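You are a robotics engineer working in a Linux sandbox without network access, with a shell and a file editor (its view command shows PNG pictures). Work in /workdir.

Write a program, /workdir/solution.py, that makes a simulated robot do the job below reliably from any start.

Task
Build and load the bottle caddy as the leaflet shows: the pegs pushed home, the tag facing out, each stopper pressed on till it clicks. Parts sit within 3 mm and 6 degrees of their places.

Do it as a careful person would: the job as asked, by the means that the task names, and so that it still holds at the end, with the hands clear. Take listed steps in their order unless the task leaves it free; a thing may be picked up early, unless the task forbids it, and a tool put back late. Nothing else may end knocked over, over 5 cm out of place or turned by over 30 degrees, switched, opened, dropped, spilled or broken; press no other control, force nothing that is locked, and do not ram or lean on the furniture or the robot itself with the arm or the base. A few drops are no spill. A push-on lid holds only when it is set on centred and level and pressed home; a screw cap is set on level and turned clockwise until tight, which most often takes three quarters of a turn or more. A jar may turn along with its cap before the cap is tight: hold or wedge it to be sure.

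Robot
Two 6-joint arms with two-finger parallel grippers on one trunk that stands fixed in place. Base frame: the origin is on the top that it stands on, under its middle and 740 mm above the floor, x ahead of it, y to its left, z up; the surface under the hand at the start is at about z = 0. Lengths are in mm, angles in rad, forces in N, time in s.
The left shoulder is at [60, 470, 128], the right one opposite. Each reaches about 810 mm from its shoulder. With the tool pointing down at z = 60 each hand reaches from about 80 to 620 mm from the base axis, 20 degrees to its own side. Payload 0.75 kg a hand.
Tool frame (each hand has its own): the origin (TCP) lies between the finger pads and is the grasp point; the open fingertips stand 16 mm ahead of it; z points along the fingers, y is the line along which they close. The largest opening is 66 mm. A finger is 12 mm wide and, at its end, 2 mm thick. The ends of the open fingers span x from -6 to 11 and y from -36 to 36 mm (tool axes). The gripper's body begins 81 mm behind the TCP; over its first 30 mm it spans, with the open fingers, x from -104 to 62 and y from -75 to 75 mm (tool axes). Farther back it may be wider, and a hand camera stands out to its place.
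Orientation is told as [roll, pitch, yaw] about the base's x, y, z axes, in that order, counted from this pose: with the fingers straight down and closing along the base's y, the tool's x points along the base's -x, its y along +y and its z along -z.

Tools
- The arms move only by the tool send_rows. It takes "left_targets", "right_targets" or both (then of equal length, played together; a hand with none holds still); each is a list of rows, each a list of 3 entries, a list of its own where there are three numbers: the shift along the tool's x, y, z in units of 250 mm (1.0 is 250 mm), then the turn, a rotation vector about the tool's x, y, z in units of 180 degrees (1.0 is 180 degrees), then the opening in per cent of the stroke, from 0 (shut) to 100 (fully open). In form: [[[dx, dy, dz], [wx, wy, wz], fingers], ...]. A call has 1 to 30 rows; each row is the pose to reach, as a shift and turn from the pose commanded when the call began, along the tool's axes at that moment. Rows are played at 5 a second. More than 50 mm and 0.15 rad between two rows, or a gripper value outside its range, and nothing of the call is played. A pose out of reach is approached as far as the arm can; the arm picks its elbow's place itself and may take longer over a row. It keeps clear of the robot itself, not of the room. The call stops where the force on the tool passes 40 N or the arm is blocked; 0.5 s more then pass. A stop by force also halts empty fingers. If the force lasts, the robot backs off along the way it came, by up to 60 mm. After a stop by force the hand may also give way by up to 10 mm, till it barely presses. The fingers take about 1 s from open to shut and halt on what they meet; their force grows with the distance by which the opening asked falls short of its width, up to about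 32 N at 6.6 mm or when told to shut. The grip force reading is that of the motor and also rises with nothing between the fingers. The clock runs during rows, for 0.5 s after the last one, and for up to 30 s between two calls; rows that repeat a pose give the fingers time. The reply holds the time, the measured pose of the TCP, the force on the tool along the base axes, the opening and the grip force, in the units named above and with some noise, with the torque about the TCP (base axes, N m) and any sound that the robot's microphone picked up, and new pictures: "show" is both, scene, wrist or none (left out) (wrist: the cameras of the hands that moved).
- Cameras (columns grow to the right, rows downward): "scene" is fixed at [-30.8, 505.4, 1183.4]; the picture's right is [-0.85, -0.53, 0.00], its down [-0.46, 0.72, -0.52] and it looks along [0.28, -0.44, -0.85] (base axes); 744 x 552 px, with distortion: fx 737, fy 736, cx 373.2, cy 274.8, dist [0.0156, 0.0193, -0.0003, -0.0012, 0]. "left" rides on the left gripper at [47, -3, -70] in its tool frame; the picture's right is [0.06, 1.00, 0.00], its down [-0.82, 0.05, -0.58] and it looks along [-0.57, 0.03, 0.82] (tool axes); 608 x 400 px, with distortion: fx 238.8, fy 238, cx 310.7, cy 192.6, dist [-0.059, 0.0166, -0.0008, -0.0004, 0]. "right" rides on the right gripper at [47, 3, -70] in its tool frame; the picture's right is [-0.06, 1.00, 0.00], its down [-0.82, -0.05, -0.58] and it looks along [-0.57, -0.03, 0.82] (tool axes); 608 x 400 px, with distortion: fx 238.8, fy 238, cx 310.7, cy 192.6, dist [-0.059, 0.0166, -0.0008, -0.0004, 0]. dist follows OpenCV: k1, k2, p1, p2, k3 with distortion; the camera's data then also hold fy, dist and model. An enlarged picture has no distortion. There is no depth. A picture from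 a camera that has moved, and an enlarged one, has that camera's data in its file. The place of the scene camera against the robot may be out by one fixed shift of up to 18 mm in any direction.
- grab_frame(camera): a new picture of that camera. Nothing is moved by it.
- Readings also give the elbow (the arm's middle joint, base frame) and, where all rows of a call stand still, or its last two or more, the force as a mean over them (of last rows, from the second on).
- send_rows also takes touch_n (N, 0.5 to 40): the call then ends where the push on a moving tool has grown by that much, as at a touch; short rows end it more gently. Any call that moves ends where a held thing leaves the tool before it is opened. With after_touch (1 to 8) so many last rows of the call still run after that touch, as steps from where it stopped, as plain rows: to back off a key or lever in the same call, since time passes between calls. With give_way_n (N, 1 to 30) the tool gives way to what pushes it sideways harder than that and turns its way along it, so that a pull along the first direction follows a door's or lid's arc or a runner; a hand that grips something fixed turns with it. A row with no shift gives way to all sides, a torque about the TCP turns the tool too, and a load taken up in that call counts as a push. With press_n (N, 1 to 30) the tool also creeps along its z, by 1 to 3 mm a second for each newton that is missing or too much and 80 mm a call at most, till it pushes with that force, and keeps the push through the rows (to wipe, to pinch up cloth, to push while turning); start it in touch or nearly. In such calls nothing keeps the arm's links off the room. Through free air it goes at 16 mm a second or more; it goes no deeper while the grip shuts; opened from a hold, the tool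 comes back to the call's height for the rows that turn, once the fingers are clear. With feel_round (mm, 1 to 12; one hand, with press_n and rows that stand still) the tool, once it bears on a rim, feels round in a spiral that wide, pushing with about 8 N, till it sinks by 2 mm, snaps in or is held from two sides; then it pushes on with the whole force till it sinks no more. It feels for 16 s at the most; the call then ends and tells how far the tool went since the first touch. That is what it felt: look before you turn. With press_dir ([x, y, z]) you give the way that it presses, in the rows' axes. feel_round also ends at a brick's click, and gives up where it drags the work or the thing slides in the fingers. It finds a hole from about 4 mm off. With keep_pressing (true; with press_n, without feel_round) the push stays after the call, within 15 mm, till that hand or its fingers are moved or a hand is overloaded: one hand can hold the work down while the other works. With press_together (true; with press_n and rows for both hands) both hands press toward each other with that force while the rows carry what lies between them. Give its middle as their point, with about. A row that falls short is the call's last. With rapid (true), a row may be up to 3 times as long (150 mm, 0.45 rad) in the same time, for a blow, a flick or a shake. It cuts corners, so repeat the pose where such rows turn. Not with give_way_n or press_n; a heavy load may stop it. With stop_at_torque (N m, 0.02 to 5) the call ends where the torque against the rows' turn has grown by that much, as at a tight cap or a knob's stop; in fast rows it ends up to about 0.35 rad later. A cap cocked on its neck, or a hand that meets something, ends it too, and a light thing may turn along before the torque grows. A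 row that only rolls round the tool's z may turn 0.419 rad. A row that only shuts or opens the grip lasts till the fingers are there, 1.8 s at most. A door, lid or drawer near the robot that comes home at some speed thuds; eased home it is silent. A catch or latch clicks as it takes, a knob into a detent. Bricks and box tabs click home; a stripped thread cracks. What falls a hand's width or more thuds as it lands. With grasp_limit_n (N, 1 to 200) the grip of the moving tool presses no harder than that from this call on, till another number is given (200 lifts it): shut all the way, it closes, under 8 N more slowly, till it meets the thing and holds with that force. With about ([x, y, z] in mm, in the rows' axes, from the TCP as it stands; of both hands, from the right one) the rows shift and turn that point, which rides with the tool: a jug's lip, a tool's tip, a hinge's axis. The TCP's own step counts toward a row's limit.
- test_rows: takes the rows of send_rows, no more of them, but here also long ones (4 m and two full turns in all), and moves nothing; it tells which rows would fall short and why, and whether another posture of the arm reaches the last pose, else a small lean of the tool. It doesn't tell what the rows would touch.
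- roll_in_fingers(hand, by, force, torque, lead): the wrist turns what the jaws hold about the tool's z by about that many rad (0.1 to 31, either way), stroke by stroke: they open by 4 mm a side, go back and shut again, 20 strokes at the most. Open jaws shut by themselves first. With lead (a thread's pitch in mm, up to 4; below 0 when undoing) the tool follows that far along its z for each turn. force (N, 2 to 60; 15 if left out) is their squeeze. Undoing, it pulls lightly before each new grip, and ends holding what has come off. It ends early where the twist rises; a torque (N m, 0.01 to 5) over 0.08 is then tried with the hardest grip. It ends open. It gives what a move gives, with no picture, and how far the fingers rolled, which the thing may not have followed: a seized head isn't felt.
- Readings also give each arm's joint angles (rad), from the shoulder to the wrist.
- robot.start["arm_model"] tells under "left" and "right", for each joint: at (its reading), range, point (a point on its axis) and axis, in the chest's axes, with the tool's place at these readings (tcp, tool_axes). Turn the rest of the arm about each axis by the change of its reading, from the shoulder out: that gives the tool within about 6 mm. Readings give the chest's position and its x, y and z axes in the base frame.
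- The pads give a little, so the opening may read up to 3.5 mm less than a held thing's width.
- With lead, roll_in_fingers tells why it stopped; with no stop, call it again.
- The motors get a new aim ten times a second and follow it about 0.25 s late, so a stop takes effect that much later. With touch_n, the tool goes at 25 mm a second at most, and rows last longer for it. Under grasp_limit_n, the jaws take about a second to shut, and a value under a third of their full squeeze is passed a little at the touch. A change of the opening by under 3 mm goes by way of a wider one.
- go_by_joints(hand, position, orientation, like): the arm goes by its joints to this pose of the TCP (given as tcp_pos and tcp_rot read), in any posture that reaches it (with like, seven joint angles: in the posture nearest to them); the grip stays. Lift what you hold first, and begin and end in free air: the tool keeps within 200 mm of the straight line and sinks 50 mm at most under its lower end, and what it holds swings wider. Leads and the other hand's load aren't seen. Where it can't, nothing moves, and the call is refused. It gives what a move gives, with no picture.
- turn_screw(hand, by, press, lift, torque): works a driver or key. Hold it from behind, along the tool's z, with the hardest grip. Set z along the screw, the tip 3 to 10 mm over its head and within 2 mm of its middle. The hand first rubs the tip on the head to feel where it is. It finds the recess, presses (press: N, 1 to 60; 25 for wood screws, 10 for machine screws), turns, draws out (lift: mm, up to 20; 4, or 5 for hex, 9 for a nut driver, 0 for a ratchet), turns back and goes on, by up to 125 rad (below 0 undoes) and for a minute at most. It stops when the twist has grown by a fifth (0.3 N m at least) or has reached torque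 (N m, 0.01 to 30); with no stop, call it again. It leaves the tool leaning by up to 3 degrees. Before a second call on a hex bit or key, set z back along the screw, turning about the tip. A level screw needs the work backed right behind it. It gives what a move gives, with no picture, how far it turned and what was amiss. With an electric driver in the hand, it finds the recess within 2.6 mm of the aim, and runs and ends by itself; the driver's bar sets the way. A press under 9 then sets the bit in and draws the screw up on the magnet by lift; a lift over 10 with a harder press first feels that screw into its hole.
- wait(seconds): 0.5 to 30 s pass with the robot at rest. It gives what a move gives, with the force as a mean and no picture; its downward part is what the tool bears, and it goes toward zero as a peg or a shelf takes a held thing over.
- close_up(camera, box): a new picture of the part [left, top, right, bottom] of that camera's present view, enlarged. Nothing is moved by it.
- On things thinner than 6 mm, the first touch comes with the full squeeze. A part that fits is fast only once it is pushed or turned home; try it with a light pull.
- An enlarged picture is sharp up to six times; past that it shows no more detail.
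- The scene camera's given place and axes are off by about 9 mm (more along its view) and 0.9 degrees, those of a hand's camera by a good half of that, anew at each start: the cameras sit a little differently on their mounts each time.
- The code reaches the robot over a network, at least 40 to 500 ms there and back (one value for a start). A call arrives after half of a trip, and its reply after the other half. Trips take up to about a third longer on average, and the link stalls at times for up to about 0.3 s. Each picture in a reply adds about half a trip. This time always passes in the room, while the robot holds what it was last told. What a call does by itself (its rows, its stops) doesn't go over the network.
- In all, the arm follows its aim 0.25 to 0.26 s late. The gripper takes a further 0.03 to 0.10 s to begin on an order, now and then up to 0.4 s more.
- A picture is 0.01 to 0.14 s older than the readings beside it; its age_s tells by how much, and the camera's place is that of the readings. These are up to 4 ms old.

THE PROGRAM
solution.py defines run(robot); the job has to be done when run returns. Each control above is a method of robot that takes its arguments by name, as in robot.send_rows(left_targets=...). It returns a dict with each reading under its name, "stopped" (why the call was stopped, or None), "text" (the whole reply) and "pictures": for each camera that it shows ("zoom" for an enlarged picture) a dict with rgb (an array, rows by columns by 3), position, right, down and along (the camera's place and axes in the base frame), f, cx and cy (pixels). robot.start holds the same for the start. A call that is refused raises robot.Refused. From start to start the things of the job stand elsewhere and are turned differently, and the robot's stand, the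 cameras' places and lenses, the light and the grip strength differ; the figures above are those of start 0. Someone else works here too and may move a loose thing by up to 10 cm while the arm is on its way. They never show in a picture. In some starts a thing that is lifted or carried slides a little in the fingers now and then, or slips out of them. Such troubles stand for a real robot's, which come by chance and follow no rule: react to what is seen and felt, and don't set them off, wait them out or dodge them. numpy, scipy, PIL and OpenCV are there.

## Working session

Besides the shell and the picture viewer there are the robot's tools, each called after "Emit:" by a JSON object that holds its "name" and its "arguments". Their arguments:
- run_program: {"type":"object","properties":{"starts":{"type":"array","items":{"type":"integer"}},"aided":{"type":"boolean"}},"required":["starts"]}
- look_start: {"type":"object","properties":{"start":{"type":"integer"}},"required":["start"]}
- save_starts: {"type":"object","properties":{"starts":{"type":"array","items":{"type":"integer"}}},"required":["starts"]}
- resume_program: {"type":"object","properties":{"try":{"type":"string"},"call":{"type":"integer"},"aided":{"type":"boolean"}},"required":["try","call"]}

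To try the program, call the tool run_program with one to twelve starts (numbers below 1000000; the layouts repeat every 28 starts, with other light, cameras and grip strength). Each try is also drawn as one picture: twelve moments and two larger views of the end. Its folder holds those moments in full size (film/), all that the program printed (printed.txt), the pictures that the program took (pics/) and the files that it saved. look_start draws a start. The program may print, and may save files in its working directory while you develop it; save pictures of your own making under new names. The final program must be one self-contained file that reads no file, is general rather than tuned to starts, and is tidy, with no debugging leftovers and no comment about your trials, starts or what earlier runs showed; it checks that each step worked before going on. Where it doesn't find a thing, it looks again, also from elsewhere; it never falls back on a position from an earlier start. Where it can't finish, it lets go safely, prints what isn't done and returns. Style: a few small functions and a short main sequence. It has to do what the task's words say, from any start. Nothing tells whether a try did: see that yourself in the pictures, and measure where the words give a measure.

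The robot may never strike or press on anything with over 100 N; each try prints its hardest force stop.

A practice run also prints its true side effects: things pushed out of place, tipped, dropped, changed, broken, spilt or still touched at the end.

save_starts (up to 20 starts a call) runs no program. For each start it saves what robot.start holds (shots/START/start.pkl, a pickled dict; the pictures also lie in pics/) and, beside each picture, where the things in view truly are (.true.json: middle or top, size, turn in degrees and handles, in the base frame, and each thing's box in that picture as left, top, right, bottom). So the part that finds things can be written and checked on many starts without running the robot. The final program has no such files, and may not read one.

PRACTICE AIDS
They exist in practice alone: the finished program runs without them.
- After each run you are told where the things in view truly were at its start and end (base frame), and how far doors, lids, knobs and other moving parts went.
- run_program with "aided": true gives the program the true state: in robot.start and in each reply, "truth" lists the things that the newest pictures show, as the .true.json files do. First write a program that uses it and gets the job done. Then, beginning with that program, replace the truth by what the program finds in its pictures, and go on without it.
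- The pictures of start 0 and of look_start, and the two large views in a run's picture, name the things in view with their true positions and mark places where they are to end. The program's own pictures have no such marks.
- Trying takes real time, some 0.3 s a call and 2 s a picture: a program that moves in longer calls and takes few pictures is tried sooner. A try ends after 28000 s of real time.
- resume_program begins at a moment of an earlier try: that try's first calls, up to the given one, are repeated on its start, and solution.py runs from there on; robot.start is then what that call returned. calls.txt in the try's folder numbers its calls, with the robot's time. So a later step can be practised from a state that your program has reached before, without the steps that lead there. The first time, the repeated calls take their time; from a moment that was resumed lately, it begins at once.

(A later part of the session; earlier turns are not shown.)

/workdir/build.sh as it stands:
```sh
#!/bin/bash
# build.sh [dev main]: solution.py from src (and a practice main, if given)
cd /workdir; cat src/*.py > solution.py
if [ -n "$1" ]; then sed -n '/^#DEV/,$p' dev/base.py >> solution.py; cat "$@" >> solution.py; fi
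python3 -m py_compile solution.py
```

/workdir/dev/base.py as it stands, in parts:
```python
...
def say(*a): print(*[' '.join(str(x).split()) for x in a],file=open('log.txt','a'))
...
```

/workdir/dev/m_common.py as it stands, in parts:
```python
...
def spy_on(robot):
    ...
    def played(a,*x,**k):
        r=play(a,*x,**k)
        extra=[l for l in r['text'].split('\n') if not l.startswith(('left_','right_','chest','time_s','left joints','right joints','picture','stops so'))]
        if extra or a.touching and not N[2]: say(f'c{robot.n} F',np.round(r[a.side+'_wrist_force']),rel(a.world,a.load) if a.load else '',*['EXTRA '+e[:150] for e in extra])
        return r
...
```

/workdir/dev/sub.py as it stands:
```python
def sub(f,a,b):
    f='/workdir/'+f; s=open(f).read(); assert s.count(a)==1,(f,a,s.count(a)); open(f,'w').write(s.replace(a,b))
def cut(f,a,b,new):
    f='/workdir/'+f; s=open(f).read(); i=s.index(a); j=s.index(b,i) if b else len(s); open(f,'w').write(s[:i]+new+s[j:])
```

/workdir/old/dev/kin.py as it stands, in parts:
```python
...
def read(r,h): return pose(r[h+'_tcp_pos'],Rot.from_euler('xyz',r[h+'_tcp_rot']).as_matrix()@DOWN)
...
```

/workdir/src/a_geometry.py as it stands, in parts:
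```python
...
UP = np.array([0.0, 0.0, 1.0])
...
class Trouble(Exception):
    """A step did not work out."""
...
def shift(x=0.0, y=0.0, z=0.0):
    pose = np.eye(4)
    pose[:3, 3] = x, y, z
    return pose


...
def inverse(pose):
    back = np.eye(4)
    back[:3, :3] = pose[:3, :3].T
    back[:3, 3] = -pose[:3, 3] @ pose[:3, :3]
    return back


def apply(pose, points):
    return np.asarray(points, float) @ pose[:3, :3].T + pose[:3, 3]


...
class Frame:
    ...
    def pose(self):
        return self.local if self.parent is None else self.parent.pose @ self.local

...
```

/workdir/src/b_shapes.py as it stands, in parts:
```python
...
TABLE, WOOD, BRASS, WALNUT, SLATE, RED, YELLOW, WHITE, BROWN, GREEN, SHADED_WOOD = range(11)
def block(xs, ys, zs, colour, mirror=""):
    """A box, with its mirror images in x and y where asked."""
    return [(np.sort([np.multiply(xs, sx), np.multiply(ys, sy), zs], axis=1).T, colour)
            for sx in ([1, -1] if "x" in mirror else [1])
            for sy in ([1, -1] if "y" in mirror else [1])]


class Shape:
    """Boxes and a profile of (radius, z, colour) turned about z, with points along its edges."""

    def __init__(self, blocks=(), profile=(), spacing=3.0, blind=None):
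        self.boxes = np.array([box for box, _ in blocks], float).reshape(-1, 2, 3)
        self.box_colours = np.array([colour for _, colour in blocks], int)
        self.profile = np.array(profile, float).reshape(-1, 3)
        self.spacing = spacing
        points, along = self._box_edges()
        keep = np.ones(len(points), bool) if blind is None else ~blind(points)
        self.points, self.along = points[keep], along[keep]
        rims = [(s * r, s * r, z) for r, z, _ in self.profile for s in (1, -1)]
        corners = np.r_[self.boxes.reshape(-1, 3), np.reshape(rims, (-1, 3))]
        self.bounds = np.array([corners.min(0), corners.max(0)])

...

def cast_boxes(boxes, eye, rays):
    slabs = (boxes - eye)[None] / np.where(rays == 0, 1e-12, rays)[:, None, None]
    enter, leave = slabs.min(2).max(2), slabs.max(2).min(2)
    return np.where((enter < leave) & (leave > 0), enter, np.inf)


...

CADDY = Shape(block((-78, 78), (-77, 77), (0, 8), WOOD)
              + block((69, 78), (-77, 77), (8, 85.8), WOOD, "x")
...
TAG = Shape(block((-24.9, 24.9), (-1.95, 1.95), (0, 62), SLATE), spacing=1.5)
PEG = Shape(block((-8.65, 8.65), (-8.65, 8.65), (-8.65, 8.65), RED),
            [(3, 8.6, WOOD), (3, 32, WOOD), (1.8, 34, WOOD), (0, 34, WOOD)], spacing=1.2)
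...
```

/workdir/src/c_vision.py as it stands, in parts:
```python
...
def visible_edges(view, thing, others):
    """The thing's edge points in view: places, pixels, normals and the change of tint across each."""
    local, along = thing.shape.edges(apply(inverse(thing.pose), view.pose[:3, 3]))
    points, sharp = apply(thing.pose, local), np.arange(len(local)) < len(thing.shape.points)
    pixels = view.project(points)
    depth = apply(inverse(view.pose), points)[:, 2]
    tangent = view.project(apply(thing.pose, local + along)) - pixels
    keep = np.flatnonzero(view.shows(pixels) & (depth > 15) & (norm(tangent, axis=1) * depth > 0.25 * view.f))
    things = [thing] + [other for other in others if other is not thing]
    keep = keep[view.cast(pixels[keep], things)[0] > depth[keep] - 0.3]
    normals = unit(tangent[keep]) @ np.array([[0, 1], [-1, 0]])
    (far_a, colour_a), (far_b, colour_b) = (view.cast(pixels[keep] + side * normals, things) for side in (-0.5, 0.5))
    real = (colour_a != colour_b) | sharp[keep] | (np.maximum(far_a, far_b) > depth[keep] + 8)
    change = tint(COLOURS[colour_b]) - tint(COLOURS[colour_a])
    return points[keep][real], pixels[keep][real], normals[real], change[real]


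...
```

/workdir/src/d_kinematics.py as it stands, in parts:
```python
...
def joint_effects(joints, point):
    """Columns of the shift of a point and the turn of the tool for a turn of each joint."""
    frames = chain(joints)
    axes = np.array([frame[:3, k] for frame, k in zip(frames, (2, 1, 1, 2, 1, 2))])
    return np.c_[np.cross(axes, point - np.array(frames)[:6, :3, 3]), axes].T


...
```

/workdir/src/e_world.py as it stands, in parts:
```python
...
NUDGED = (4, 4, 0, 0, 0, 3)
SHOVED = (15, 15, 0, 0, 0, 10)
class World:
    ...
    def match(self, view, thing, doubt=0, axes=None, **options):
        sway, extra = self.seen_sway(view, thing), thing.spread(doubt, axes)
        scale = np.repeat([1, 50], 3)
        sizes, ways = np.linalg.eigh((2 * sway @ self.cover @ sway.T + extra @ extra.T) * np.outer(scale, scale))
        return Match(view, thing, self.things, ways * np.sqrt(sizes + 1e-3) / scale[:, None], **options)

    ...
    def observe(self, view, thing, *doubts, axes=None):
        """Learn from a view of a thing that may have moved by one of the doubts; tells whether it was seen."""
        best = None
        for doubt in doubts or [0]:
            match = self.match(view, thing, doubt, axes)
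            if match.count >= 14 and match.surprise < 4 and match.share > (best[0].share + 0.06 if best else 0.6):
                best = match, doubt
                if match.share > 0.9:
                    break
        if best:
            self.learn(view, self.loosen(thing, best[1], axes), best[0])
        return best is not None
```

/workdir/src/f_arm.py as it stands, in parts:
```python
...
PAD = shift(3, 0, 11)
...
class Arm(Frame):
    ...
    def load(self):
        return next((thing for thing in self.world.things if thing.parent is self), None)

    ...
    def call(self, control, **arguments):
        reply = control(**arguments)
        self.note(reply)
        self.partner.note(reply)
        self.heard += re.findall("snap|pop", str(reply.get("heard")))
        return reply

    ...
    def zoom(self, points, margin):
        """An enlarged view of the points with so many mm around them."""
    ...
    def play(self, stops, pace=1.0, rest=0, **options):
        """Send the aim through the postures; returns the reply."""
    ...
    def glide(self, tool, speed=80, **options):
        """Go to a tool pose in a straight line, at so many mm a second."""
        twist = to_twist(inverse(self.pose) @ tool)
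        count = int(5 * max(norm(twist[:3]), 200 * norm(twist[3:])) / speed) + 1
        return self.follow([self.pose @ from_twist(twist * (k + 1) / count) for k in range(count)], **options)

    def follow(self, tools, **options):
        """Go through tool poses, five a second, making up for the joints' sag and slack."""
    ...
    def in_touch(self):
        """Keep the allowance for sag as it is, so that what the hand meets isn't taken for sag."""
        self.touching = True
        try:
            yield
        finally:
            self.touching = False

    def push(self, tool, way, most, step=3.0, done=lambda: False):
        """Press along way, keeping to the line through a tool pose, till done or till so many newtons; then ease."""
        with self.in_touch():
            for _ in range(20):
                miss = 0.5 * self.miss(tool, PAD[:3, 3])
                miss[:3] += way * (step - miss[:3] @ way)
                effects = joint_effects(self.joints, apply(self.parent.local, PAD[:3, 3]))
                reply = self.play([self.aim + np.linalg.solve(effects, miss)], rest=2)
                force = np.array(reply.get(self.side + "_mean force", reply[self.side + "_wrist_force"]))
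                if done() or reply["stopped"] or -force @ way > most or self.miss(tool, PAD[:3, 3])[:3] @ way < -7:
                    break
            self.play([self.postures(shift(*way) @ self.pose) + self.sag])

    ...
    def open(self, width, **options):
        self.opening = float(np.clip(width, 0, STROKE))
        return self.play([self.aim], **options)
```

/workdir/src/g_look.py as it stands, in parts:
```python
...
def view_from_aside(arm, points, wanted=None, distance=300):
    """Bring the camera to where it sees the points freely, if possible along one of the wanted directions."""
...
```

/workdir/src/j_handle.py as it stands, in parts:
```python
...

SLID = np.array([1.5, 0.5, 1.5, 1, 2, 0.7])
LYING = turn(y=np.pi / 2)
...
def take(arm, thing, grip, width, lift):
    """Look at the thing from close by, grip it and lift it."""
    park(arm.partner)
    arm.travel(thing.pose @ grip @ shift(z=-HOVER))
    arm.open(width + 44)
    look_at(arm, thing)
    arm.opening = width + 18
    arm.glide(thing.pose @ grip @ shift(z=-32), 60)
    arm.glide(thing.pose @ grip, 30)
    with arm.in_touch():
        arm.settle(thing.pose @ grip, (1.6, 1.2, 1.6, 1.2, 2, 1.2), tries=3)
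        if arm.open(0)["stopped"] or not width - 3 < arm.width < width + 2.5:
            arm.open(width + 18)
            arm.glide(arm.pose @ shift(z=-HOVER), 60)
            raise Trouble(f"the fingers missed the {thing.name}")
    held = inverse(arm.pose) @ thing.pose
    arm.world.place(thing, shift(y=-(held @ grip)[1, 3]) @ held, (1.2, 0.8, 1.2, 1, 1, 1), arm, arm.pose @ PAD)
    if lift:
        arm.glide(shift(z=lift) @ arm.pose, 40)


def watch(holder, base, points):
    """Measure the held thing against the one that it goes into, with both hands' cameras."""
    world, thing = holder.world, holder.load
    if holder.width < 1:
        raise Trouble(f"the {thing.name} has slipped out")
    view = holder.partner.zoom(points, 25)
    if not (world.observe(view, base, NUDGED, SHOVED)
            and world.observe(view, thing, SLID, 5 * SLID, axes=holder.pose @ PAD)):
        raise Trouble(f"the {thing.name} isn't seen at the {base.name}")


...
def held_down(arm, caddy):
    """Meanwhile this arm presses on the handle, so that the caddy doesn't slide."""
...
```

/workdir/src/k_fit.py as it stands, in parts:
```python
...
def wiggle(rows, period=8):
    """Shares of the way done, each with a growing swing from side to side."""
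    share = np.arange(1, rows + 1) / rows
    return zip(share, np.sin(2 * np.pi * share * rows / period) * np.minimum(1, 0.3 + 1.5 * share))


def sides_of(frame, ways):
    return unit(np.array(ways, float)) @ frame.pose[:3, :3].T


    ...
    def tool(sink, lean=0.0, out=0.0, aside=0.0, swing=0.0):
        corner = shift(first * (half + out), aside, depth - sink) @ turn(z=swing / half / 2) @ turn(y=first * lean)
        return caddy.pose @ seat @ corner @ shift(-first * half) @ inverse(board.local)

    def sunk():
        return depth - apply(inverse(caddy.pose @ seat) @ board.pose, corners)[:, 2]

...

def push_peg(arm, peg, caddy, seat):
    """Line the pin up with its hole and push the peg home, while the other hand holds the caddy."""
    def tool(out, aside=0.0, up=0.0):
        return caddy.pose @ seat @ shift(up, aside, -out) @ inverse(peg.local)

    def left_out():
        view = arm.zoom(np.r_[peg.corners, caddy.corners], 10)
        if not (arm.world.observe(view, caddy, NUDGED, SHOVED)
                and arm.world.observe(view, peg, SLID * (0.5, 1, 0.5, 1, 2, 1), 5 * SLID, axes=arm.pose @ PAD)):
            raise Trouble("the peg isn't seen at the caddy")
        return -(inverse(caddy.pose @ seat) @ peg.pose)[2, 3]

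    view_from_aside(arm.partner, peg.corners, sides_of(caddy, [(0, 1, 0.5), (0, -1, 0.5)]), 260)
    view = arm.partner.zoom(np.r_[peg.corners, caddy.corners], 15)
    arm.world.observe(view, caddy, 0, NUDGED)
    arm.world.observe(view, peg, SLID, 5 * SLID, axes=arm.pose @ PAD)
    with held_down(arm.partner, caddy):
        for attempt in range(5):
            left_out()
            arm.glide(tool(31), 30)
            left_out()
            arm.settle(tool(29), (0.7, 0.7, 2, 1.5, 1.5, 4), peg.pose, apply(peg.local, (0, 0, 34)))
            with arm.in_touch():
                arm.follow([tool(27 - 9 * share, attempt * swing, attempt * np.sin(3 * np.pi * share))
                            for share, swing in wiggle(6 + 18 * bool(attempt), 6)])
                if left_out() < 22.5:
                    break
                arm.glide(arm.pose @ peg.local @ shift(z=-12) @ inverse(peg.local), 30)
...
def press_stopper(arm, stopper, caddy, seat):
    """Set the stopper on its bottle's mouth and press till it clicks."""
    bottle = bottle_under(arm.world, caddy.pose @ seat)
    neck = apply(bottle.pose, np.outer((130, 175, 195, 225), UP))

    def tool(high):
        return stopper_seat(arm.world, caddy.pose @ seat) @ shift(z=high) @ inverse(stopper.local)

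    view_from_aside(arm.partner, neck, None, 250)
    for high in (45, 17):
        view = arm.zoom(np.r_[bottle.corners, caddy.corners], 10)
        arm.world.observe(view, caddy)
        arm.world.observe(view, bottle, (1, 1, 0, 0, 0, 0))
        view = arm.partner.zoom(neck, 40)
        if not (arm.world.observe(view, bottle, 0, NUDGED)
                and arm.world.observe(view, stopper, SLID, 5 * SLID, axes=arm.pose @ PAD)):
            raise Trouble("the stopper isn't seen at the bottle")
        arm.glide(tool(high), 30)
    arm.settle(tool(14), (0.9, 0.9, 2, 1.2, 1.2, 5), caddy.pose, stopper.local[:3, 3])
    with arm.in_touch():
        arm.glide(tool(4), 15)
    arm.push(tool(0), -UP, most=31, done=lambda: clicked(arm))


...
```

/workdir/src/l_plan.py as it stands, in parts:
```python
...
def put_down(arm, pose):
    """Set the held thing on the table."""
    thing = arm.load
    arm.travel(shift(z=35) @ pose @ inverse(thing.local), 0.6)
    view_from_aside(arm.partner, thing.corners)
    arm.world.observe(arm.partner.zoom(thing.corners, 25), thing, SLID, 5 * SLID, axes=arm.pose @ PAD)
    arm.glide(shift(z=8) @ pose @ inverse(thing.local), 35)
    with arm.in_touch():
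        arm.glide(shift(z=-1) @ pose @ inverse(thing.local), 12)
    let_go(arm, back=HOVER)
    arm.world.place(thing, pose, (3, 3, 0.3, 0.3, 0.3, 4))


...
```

View /workdir/v/a.png

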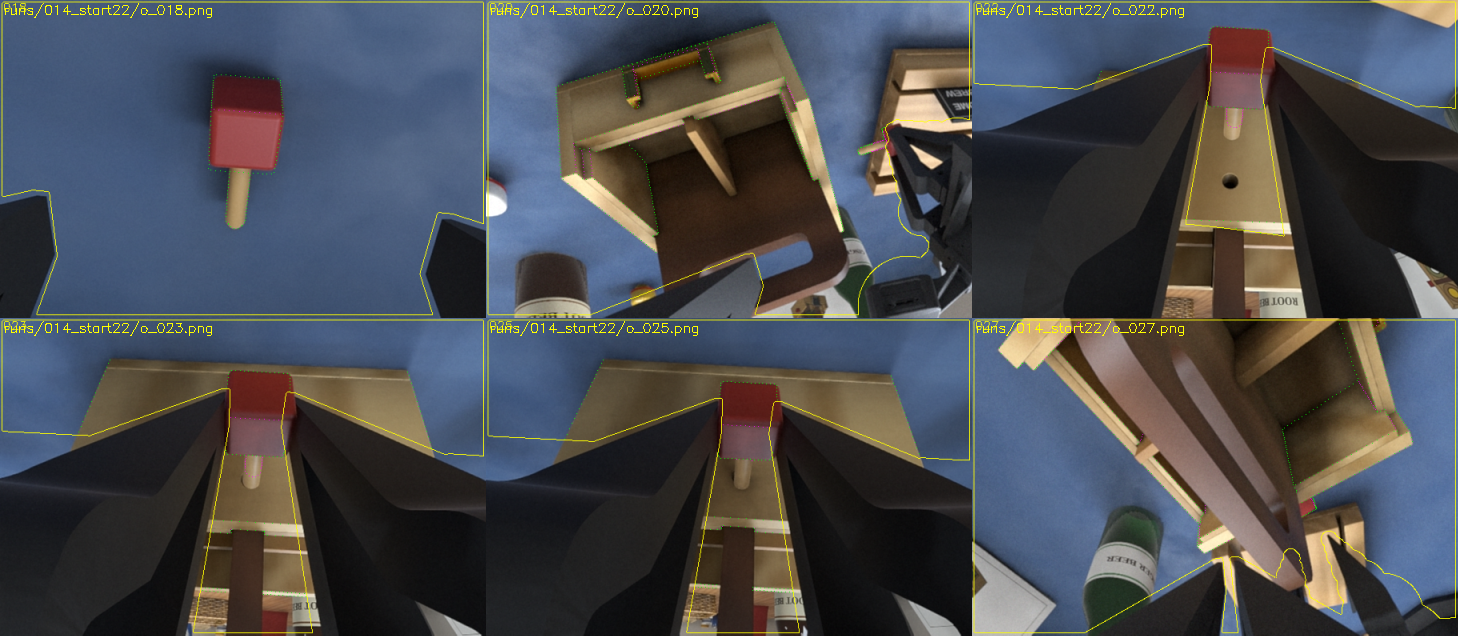

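```bash
cd /workdir && cat > /tmp/e.py <<'E'
exec(open('/workdir/dev/sub.py').read())
f='src/b_shapes.py'
sub(f,'spacing=3.0, blind=None):','spacing=3.0, blind=None, rounded=False):')
sub(f,'''        self.points, self.along = points[keep], along[keep]
''','''        self.points, self.along = points[keep], along[keep]
        self.sharp = 0 if rounded else len(self.points)
''')
sub(f,'''def cast_boxes(''','''class Drilled(Shape):
    """A shape with the dark peg holes in its end walls."""

    def edges(self, eye):
        points, along = super().edges(eye)
        sine, cosine = np.sin(np.arange(24) * np.pi / 12), np.cos(np.arange(24) * np.pi / 12)
        rim = np.c_[np.full(24, np.copysign(78, eye[0])), 3.7 * cosine, 68 + 3.7 * sine]
        return np.r_[points, rim], np.r_[along, np.c_[0 * sine, -sine, cosine]]

    def cast(self, eye, rays):
        depth, colour = super().cast(eye, rays)
        met = eye + np.minimum(depth, 1e6)[:, None] * rays
        return depth, np.where(np.hypot(met[:, 1], met[:, 2] - 68) < 3.7, WALNUT, colour)


def cast_boxes(''')
cut(f,'CADDY = Shape(','STAND =','''CADDY = Drilled(block((-78, 78), (-77, 77), (0, 8), WOOD)
                + block((69, 78), (-77, 77), (8, 85.8), WOOD, "x")
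                + block((64.1, 69), (6.7, 71), (8, 85.8), WOOD, "xy")
                + block((-69, 69), (71, 77), (8, 59.7), WOOD, "y")
                + block((3.7, 64.1), (67.1, 71), (8, 59.7), WOOD, "xy")
                + block((25.8, 28.8), (-84.6, -77), (18, 46), BRASS, "x")
                + block((21.8, 25.8), (-84.6, -82.2), (18, 46), BRASS, "x")
                + block((-28.8, 28.8), (-84.6, -77), (15, 18), BRASS))
''')
cut(f,'PEG = Shape(','STRIP =','''PEG = Shape([part for half in 7.8 + 1.2 * np.eye(3) for part in block(*np.outer(half, (-1, 1)), RED)],
            [(3, 8.6, WOOD), (3, 32, WOOD), (1.8, 34, WOOD), (0, 34, WOOD)], spacing=1.2, rounded=True)
''')
sub('src/c_vision.py','len(local)) < len(thing.shape.points)','len(local)) < thing.shape.sharp')
f='src/l_plan.py'
s=open('/workdir/'+f).read().replace('8.65','9').replace('86.65','87'); open('/workdir/'+f,'w').write(s)
sub('src/e_world.py','best[0].share + 0.06','best[0].share + 0.1')
sub('src/e_world.py','if match.share > 0.9:','if match.share > 0.86:')
f='src/j_handle.py'
sub(f,'SLID = np.array([1.5, 0.5, 1.5, 1, 2, 0.7])','CREPT, SLID = (1, 0.3, 1, 0.6, 1.5, 0.4), (6, 0.5, 6, 2, 9, 1)')
sub(f,'''def watch(holder''','''def check_load(holder, view):
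    """Learn from a view how the held thing sits in the fingers; tells whether it was seen."""
    return holder.world.observe(view, holder.load, CREPT, SLID, axes=holder.pose @ PAD)


def watch(holder''')
sub(f,'''    if not (world.observe(view, base, NUDGED, SHOVED)
            and world.observe(view, thing, SLID, 5 * SLID, axes=holder.pose @ PAD)):''','''    if not (world.observe(view, base, NUDGED, SHOVED) and check_load(holder, view)):''')
sub(f,'''        arm.glide(shift(z=lift) @ arm.pose, 40)
''','''        arm.glide(shift(z=lift) @ arm.pose, 40)
        check_load(arm, arm.zoom(thing.corners, 8))
''')
sub('src/l_plan.py','arm.world.observe(arm.partner.zoom(thing.corners, 25), thing, SLID, 5 * SLID, axes=arm.pose @ PAD)','check_load(arm, arm.partner.zoom(thing.corners, 25))')
f='src/k_fit.py'
cut(f,'''    with arm.in_touch():
        for _ in range(14):''','def push_peg','''    lag, home = 0.0, tool(depth)
    with arm.in_touch():
        for _ in range(25):
            start = sunk().mean()
            if start > depth - 2:
                return
            step = min(10, depth + 1 - start)
            arm.advance(home, -UP, step, pace=0.1)
            lag = max(0, 0.7 * lag + start + step - sunk().mean())
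            if lag > 6:
                start = sunk().mean()
                arm.follow([tool(start + 4 * share, 0, 2 * np.sin(5 * np.pi * share), 2.5 * swing)
                            for share, swing in wiggle(24, 6)])
                watch(arm, caddy, np.r_[board.corners, caddy.corners])
                lag, home = 0.0, tool(depth)


''')
cut(f,'    def left_out():','''            arm.glide(tool(31), 30)''','''    def left_out(doubt=(0.5, 0.5, 0, 0, 0, 0.3)):
        view = arm.zoom(np.r_[peg.corners, caddy.corners], 10)
        if not (arm.world.observe(view, caddy, doubt, SHOVED) and check_load(arm, view)):
            raise Trouble("the peg isn't seen at the caddy")
        return -(inverse(caddy.pose @ seat) @ peg.pose)[2, 3]

    points = apply(caddy.pose @ seat, np.outer((5, -15, -35), UP))
    outward = np.sign(seat[0, 3]) * 0.3
    view_from_aside(arm.partner, points, sides_of(caddy, [(outward, 1, 0.5), (outward, -1, 0.5)]), 260)
    view = arm.partner.zoom(points, 50)
    arm.world.observe(view, caddy, 0, NUDGED)
    check_load(arm, view)
    with held_down(arm.partner, caddy):
        for attempt in range(5):
            left_out(NUDGED)
''')
sub(f,'''        if not (arm.world.observe(view, bottle, 0, NUDGED)
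                and arm.world.observe(view, stopper, SLID, 5 * SLID, axes=arm.pose @ PAD)):''','''        if not (arm.world.observe(view, bottle, 0, NUDGED) and check_load(arm, view)):''')
f='src/f_arm.py'
cut(f,'    def push(self','''                force = np.array''','''    def advance(self, tool, way, step, **options):
        """Move the aim a step along way, and toward the line through a tool pose."""
        miss = 0.5 * self.miss(tool, PAD[:3, 3])
        miss[:3] += way * (step - miss[:3] @ way)
        effects = joint_effects(self.joints, apply(self.parent.local, PAD[:3, 3]))
        return self.play([self.aim + np.linalg.solve(effects, miss)], **options)

    def push(self, tool, way, most, step=3.0, done=lambda: False):
        """Press along way, keeping to the line through a tool pose, till done or till so many newtons; then ease."""
        with self.in_touch():
            for _ in range(20):
                reply = self.advance(tool, way, step, rest=2)
''')
E
python3 /tmp/e.py; grep -n "89\|87\|SLID" src/l_plan.py src/m_main.py src/k_fit.py; grep -h "EXTRA" runs/014*/log.txt | cut -c1-200 | sed 's/.*EXTRA/EXTRA/' | sort | uniq -c | sort -rn | head; python3 - <<'E'
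import pickle
s=pickle.load(open('/workdir/shots/0/start.pkl','rb')); print(list(s))
E
```

```text
src/l_plan.py:59:            Step(PEG, shift(-87, 0, 68) @ LYING, (-58, 0, 0)),
src/l_plan.py:60:            Step(PEG, turn(z=np.pi) @ shift(-87, 0, 68) @ LYING, (58, 0, 0)),
['stopped', 'text', 'time_s', 'left_tcp_pos', 'left_tcp_rot', 'left_wrist_force', 'left_moment', 'left_gripper_width', 'left_grasp_force', 'left_joint angles', 'left_elbow', 'right_tcp_pos', 'right_tcp_rot', 'right_wrist_force', 'right_moment', 'right_gripper_width', 'right_grasp_force', 'right_joint angles', 'right_elbow', 'chest position', 'chest axes', 'pictures', 'arm_model']
```

```bash
cd /workdir && cat > /tmp/e.py <<'E'
exec(open('/workdir/dev/sub.py').read())
sub('src/f_arm.py','''re.findall("snap|pop", str(reply.get("heard")))''','''re.findall(r"\\b(snap|pop)\\b", reply["text"])''')
sub('dev/m_common.py',"        r=play(a,*x,**k)\n","        r=play(a,*x,**k)\n        if set(r)-K: say('KEYS',{q:r[q] for q in set(r)-K}); K.update(r)\n")
sub('dev/m_common.py',"M=[]\n","M=[]; K=set(robot.start)|{'truth'}\n")
E
python3 /tmp/e.py; ./build.sh dev/m_common.py dev/m_all.py
```

```text
(no output)
```

Emit:
{"name": "run_program", "arguments": {"starts": [29,41,42,51], "aided": true}}

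```text
start 29: the program ran to its end; ended at 433 s after 267 calls; force stops 0; side effects: caddy peg0 is still touched; picture: runs/015_start29/film.png
truly, at the start (base frame, mm): bottle caddy middle [229.0, 10.0, 43.0], turned 178.0 degrees; cross divider middle [233.0, 312.0, 41.0], turned -8.0 degrees; handle board middle [287.0, 304.0, 92.0], turned -98.0 degrees; chalk tag middle [184.0, 319.0, 39.0], turned -98.0 degrees; locking peg middle [274.0, 150.0, 9.0], turned 19.0 degrees; small brown bottle middle [441.0, -197.0, 89.0], turned 155.0 degrees; small brown bottle middle [114.0, -124.0, 89.0], turned 14.0 degrees; small green bottle middle [400.0, -448.0, 89.0], turned -62.0 degrees; small green bottle middle [344.0, -204.0, 89.0], turned 49.0 degrees; yellow stopper middle [300.0, -118.0, 14.0], turned 89.0 degrees; yellow stopper middle [165.0, -282.0, 14.0], turned -119.0 degrees; white stopper middle [218.0, -167.0, 14.0], turned 13.0 degrees; leaflet middle [474.0, 152.0, 133.0], turned -80.0 degrees; stopper block middle [238.0, -365.0, 8.0], turned -90.0 degrees; slotted board stand middle [238.0, 311.0, 15.0], turned -98.0 degrees
truly, at the end (base frame, mm): bottle caddy middle [251.0, 18.0, 43.0], turned -166.0 degrees; cross divider middle [252.0, 14.0, 41.0], turned -166.0 degrees; handle board middle [251.0, 14.0, 92.0], turned 14.0 degrees; locking peg middle [156.0, -15.0, 69.0], turned 17.0 degrees; small brown bottle middle [441.0, -197.0, 89.0], turned 155.0 degrees; small brown bottle middle [114.0, -124.0, 89.0], turned 14.0 degrees; small green bottle middle [400.0, -448.0, 89.0], turned -62.0 degrees; small green bottle middle [344.0, -204.0, 89.0], turned 49.0 degrees; yellow stopper middle [300.0, -118.0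, 14.0], turned 89.0 degrees; yellow stopper middle [165.0, -282.0, 14.0], turned -119.0 degrees; white stopper middle [218.0, -167.0, 14.0], turned 13.0 degrees; leaflet middle [474.0, 152.0, 133.0], turned -80.0 degrees; slotted board stand middle [237.0, 311.0, 15.0], turned -98.0 degrees; stopper block middle [238.0, -365.0, 8.0], turned -90.0 degrees

start 41: the program crashed; ended at 228 s after 129 calls; force stops 0; side effects: caddy handle is still touched; picture: runs/015_start41/film.png
truly, at the start (base frame, mm): bottle caddy middle [318.0, 27.0, 43.0], turned -97.0 degrees; cross divider middle [374.0, 309.0, 41.0], turned -28.0 degrees; handle board middle [422.0, 283.0, 92.0], turned -118.0 degrees; chalk tag middle [331.0, 333.0, 39.0], turned -118.0 degrees; locking peg middle [205.0, 287.0, 9.0], turned 90.0 degrees; locking peg middle [457.0, 173.0, 9.0], turned 43.0 degrees; small brown bottle middle [311.0, -115.0, 89.0], turned 38.0 degrees; small brown bottle middle [185.0, -137.0, 89.0], turned 24.0 degrees; small green bottle middle [81.0, -159.0, 89.0], turned 12.0 degrees; small green bottle middle [121.0, 32.0, 89.0], turned 23.0 degrees; yellow stopper middle [390.0, -148.0, 14.0], turned 13.0 degrees; yellow stopper middle [415.0, -440.0, 14.0], turned -7.0 degrees; white stopper middle [388.0, -455.0, 14.0], turned 162.0 degrees; white stopper middle [466.0, -101.0, 14.0], turned -46.0 degrees; stopper block middle [439.0, -350.0, 8.0], turned -72.0 degrees; slotted board stand middle [378.0, 307.0, 15.0], turned -118.0 degrees
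truly, at the end (base frame, mm): bottle caddy middle [325.0, 24.0, 43.0], turned -98.0 degrees; cross divider middle [328.0, 24.0, 41.0], turned -98.0 degrees; handle board middle [330.0, 24.0, 92.0], turned 82.0 degrees; chalk tag middle [330.0, 333.0, 39.0], turned -118.0 degrees; locking peg middle [205.0, 287.0, 9.0], turned 90.0 degrees; locking peg middle [340.0, 112.0, 66.0], turned -95.0 degrees; small brown bottle middle [311.0, -115.0, 89.0], turned 38.0 degrees; small brown bottle middle [185.0, -137.0, 89.0], turned 24.0 degrees; small green bottle middle [81.0, -159.0, 89.0], turned 12.0 degrees; small green bottle middle [121.0, 32.0, 89.0], turned 23.0 degrees; yellow stopper middle [415.0, -440.0, 14.0], turned -7.0 degrees; white stopper middle [388.0, -455.0, 14.0], turned 162.0 degrees; white stopper middle [466.0, -101.0, 14.0], turned -46.0 degrees; slotted board stand middle [378.0, 307.0, 15.0], turned -118.0 degrees; leaflet middle [618.0, 140.0, 133.0], turned -91.0 degrees; stopper block middle [439.0, -350.0, 8.0], turned -72.0 degrees
Traceback (most recent call last):
  File "solution.py", line 1663, in run
    a=fetch(arms,st,c); say(a.side,a.load.name,a.width,'sag',(a.sag*1e3).round()); bring_in(a,st,c)
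                                                                                   ~~~~~~~~^^^^^^^^
  File "solution.py", line 1494, in bring_in
    step.kind.fit(arm, thing, caddy, step.seat @ step.kind.turns[best])
    ~~~~~~~~~~~~~^^^^^^^^^^^^^^^^^^^^^^^^^^^^^^^^^^^^^^^^^^^^^^^^^^^^^^
  File "solution.py", line 1144, in push_peg
    with held_down(arm.partner, caddy):
         ~~~~~~~~~^^^^^^^^^^^^^^^^^^^^
  File "solution.py", line 1055, in held_down
    arm.anchor(lift=45)
    ~~~~~~~~~~^^^^^^^^^
  File "solution.py", line 780, in anchor
    self.call(self.robot.go_by_joints, hand=self.side, position=(self.read[:3, 3] + lift * UP).tolist(),
    ~~~~~~~~~^^^^^^^^^^^^^^^^^^^^^^^^^^^^^^^^^^^^^^^^^^^^^^^^^^^^^^^^^^^^^^^^^^^^^^^^^^^^^^^^^^^^^^^^^^^
  File "solution.py", line 660, in call
    reply = control(**arguments)
  File "solution.py", line 1570, in g
    s.n+=1; s.last=f(**a); return s.last
                   ~^^^^^
Refused: it found no way there; nothing moved

start 42: the program ran to its end; ended at 576 s after 312 calls; force stops 0; side effects: brew brown0 is still touched; picture: runs/015_start42/film.png
truly, at the start (base frame, mm): bottle caddy middle [410.0, -52.0, 43.0], turned 145.0 degrees; cross divider middle [249.0, 175.0, 41.0], turned 36.0 degrees; handle board middle [294.0, 207.0, 92.0], turned -54.0 degrees; chalk tag middle [209.0, 146.0, 39.0], turned -54.0 degrees; locking peg middle [239.0, 334.0, 9.0], turned 160.0 degrees; locking peg middle [409.0, 307.0, 9.0], turned -126.0 degrees; small brown bottle middle [353.0, -217.0, 89.0], turned -61.0 degrees; small brown bottle middle [172.0, -244.0, 89.0], turned 98.0 degrees; small green bottle middle [341.0, -521.0, 89.0], turned 171.0 degrees; small green bottle middle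 [510.0, -327.0, 89.0], turned 45.0 degrees; yellow stopper middle [273.0, -481.0, 14.0], turned 28.0 degrees; yellow stopper middle [97.0, -288.0, 14.0], turned 36.0 degrees; white stopper middle [293.0, -293.0, 14.0], turned 88.0 degrees; white stopper middle [137.0, -58.0, 14.0], turned -112.0 degrees; stopper block middle [338.0, -415.0, 8.0], turned -90.0 degrees; dial thermometer middle [338.0, 725.0, 43.0], turned -90.0 degrees
truly, at the end (base frame, mm): bottle caddy middle [387.0, -55.0, 43.0], turned 159.0 degrees; cross divider middle [386.0, -59.0, 41.0], turned -21.0 degrees; handle board middle [386.0, -60.0, 92.0], turned -21.0 degrees; chalk tag middle [415.0, 15.0, 53.0], turned 159.0 degrees; locking peg middle [314.0, -32.0, 67.0], turned -21.0 degrees; locking peg middle [457.0, -86.0, 67.0], turned 160.0 degrees; small brown bottle middle [427.0, -37.0, 210.0], turned -78.0 degrees; small brown bottle middle [172.0, -244.0, 89.0], turned 98.0 degrees; small green bottle middle [341.0, -521.0, 89.0], turned 171.0 degrees; small green bottle middle [510.0, -327.0, 89.0], turned 45.0 degrees; yellow stopper middle [273.0, -481.0, 14.0], turned 28.0 degrees; yellow stopper middle [97.0, -288.0, 14.0], turned 36.0 degrees; white stopper middle [293.0, -293.0, 14.0], turned 88.0 degrees; white stopper middle [137.0, -58.0, 14.0], turned -112.0 degrees; leaflet middle [642.0, -10.0, 133.0], turned -90.0 degrees; slotted board stand middle [253.0, 178.0, 15.0], turned -55.0 degrees

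start 51: the program crashed; ended at 392 s after 217 calls; force stops 0; side effects: caddy handle is still touched; picture: runs/015_start51/film.png
truly, at the start (base frame, mm): bottle caddy middle [221.0, -48.0, 43.0], turned -138.0 degrees; cross divider middle [439.0, 264.0, 41.0], turned 12.0 degrees; handle board middle [493.0, 275.0, 92.0], turned -78.0 degrees; chalk tag middle [391.0, 253.0, 39.0], turned -78.0 degrees; locking peg middle [430.0, 48.0, 9.0], turned -174.0 degrees; locking peg middle [352.0, 470.0, 9.0], turned 159.0 degrees; small brown bottle middle [420.0, -179.0, 89.0], turned -40.0 degrees; small brown bottle middle [124.0, -308.0, 89.0], turned -104.0 degrees; small green bottle middle [427.0, -35.0, 89.0], turned -116.0 degrees; small green bottle middle [468.0, -279.0, 89.0], turned 117.0 degrees; yellow stopper middle [243.0, -271.0, 14.0], turned -91.0 degrees; yellow stopper middle [298.0, -436.0, 14.0], turned 155.0 degrees; white stopper middle [355.0, -304.0, 14.0], turned -159.0 degrees; white stopper middle [583.0, -270.0, 14.0], turned -161.0 degrees; stopper block middle [338.0, -365.0, 8.0], turned -90.0 degrees; slotted board stand middle [444.0, 265.0, 15.0], turned -78.0 degrees
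truly, at the end (base frame, mm): bottle caddy middle [234.0, -50.0, 43.0], turned -140.0 degrees; cross divider middle [236.0, -53.0, 41.0], turned 40.0 degrees; handle board middle [237.0, -53.0, 92.0], turned -140.0 degrees; chalk tag middle [388.0, 253.0, 39.0], turned -78.0 degrees; locking peg middle [166.0, -111.0, 65.0], turned 38.0 degrees; locking peg middle [293.0, -5.0, 68.0], turned -139.0 degrees; small brown bottle middle [420.0, -179.0, 89.0], turned -40.0 degrees; small brown bottle middle [124.0, -308.0, 89.0], turned -104.0 degrees; small green bottle middle [260.0, 370.0, 89.0], turned -159.0 degrees; small green bottle middle [468.0, -279.0, 89.0], turned 117.0 degrees; yellow stopper middle [243.0, -271.0, 14.0], turned -91.0 degrees; yellow stopper middle [298.0, -436.0, 14.0], turned 155.0 degrees; white stopper middle [355.0, -304.0, 14.0], turned -159.0 degrees; white stopper middle [583.0, -270.0, 14.0], turned -161.0 degrees; stopper block middle [338.0, -365.0, 8.0], turned -90.0 degrees; slotted board stand middle [442.0, 265.0, 15.0], turned -78.0 degrees
Traceback (most recent call last):
  File "solution.py", line 1663, in run
    a=fetch(arms,st,c); say(a.side,a.load.name,a.width,'sag',(a.sag*1e3).round()); bring_in(a,st,c)
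                                                                                   ~~~~~~~~^^^^^^^^
  File "solution.py", line 1494, in bring_in
    step.kind.fit(arm, thing, caddy, step.seat @ step.kind.turns[best])
    ~~~~~~~~~~~~~^^^^^^^^^^^^^^^^^^^^^^^^^^^^^^^^^^^^^^^^^^^^^^^^^^^^^^
  File "solution.py", line 1144, in push_peg
    with held_down(arm.partner, caddy):
         ~~~~~~~~~^^^^^^^^^^^^^^^^^^^^
  File "solution.py", line 1055, in held_down
    arm.anchor(lift=45)
    ~~~~~~~~~~^^^^^^^^^
  File "solution.py", line 780, in anchor
    self.call(self.robot.go_by_joints, hand=self.side, position=(self.read[:3, 3] + lift * UP).tolist(),
    ~~~~~~~~~^^^^^^^^^^^^^^^^^^^^^^^^^^^^^^^^^^^^^^^^^^^^^^^^^^^^^^^^^^^^^^^^^^^^^^^^^^^^^^^^^^^^^^^^^^^
  File "solution.py", line 660, in call
    reply = control(**arguments)
  File "solution.py", line 1570, in g
    s.n+=1; s.last=f(**a); return s.last
                   ~^^^^^
Refused: it found no way there; nothing moved
```

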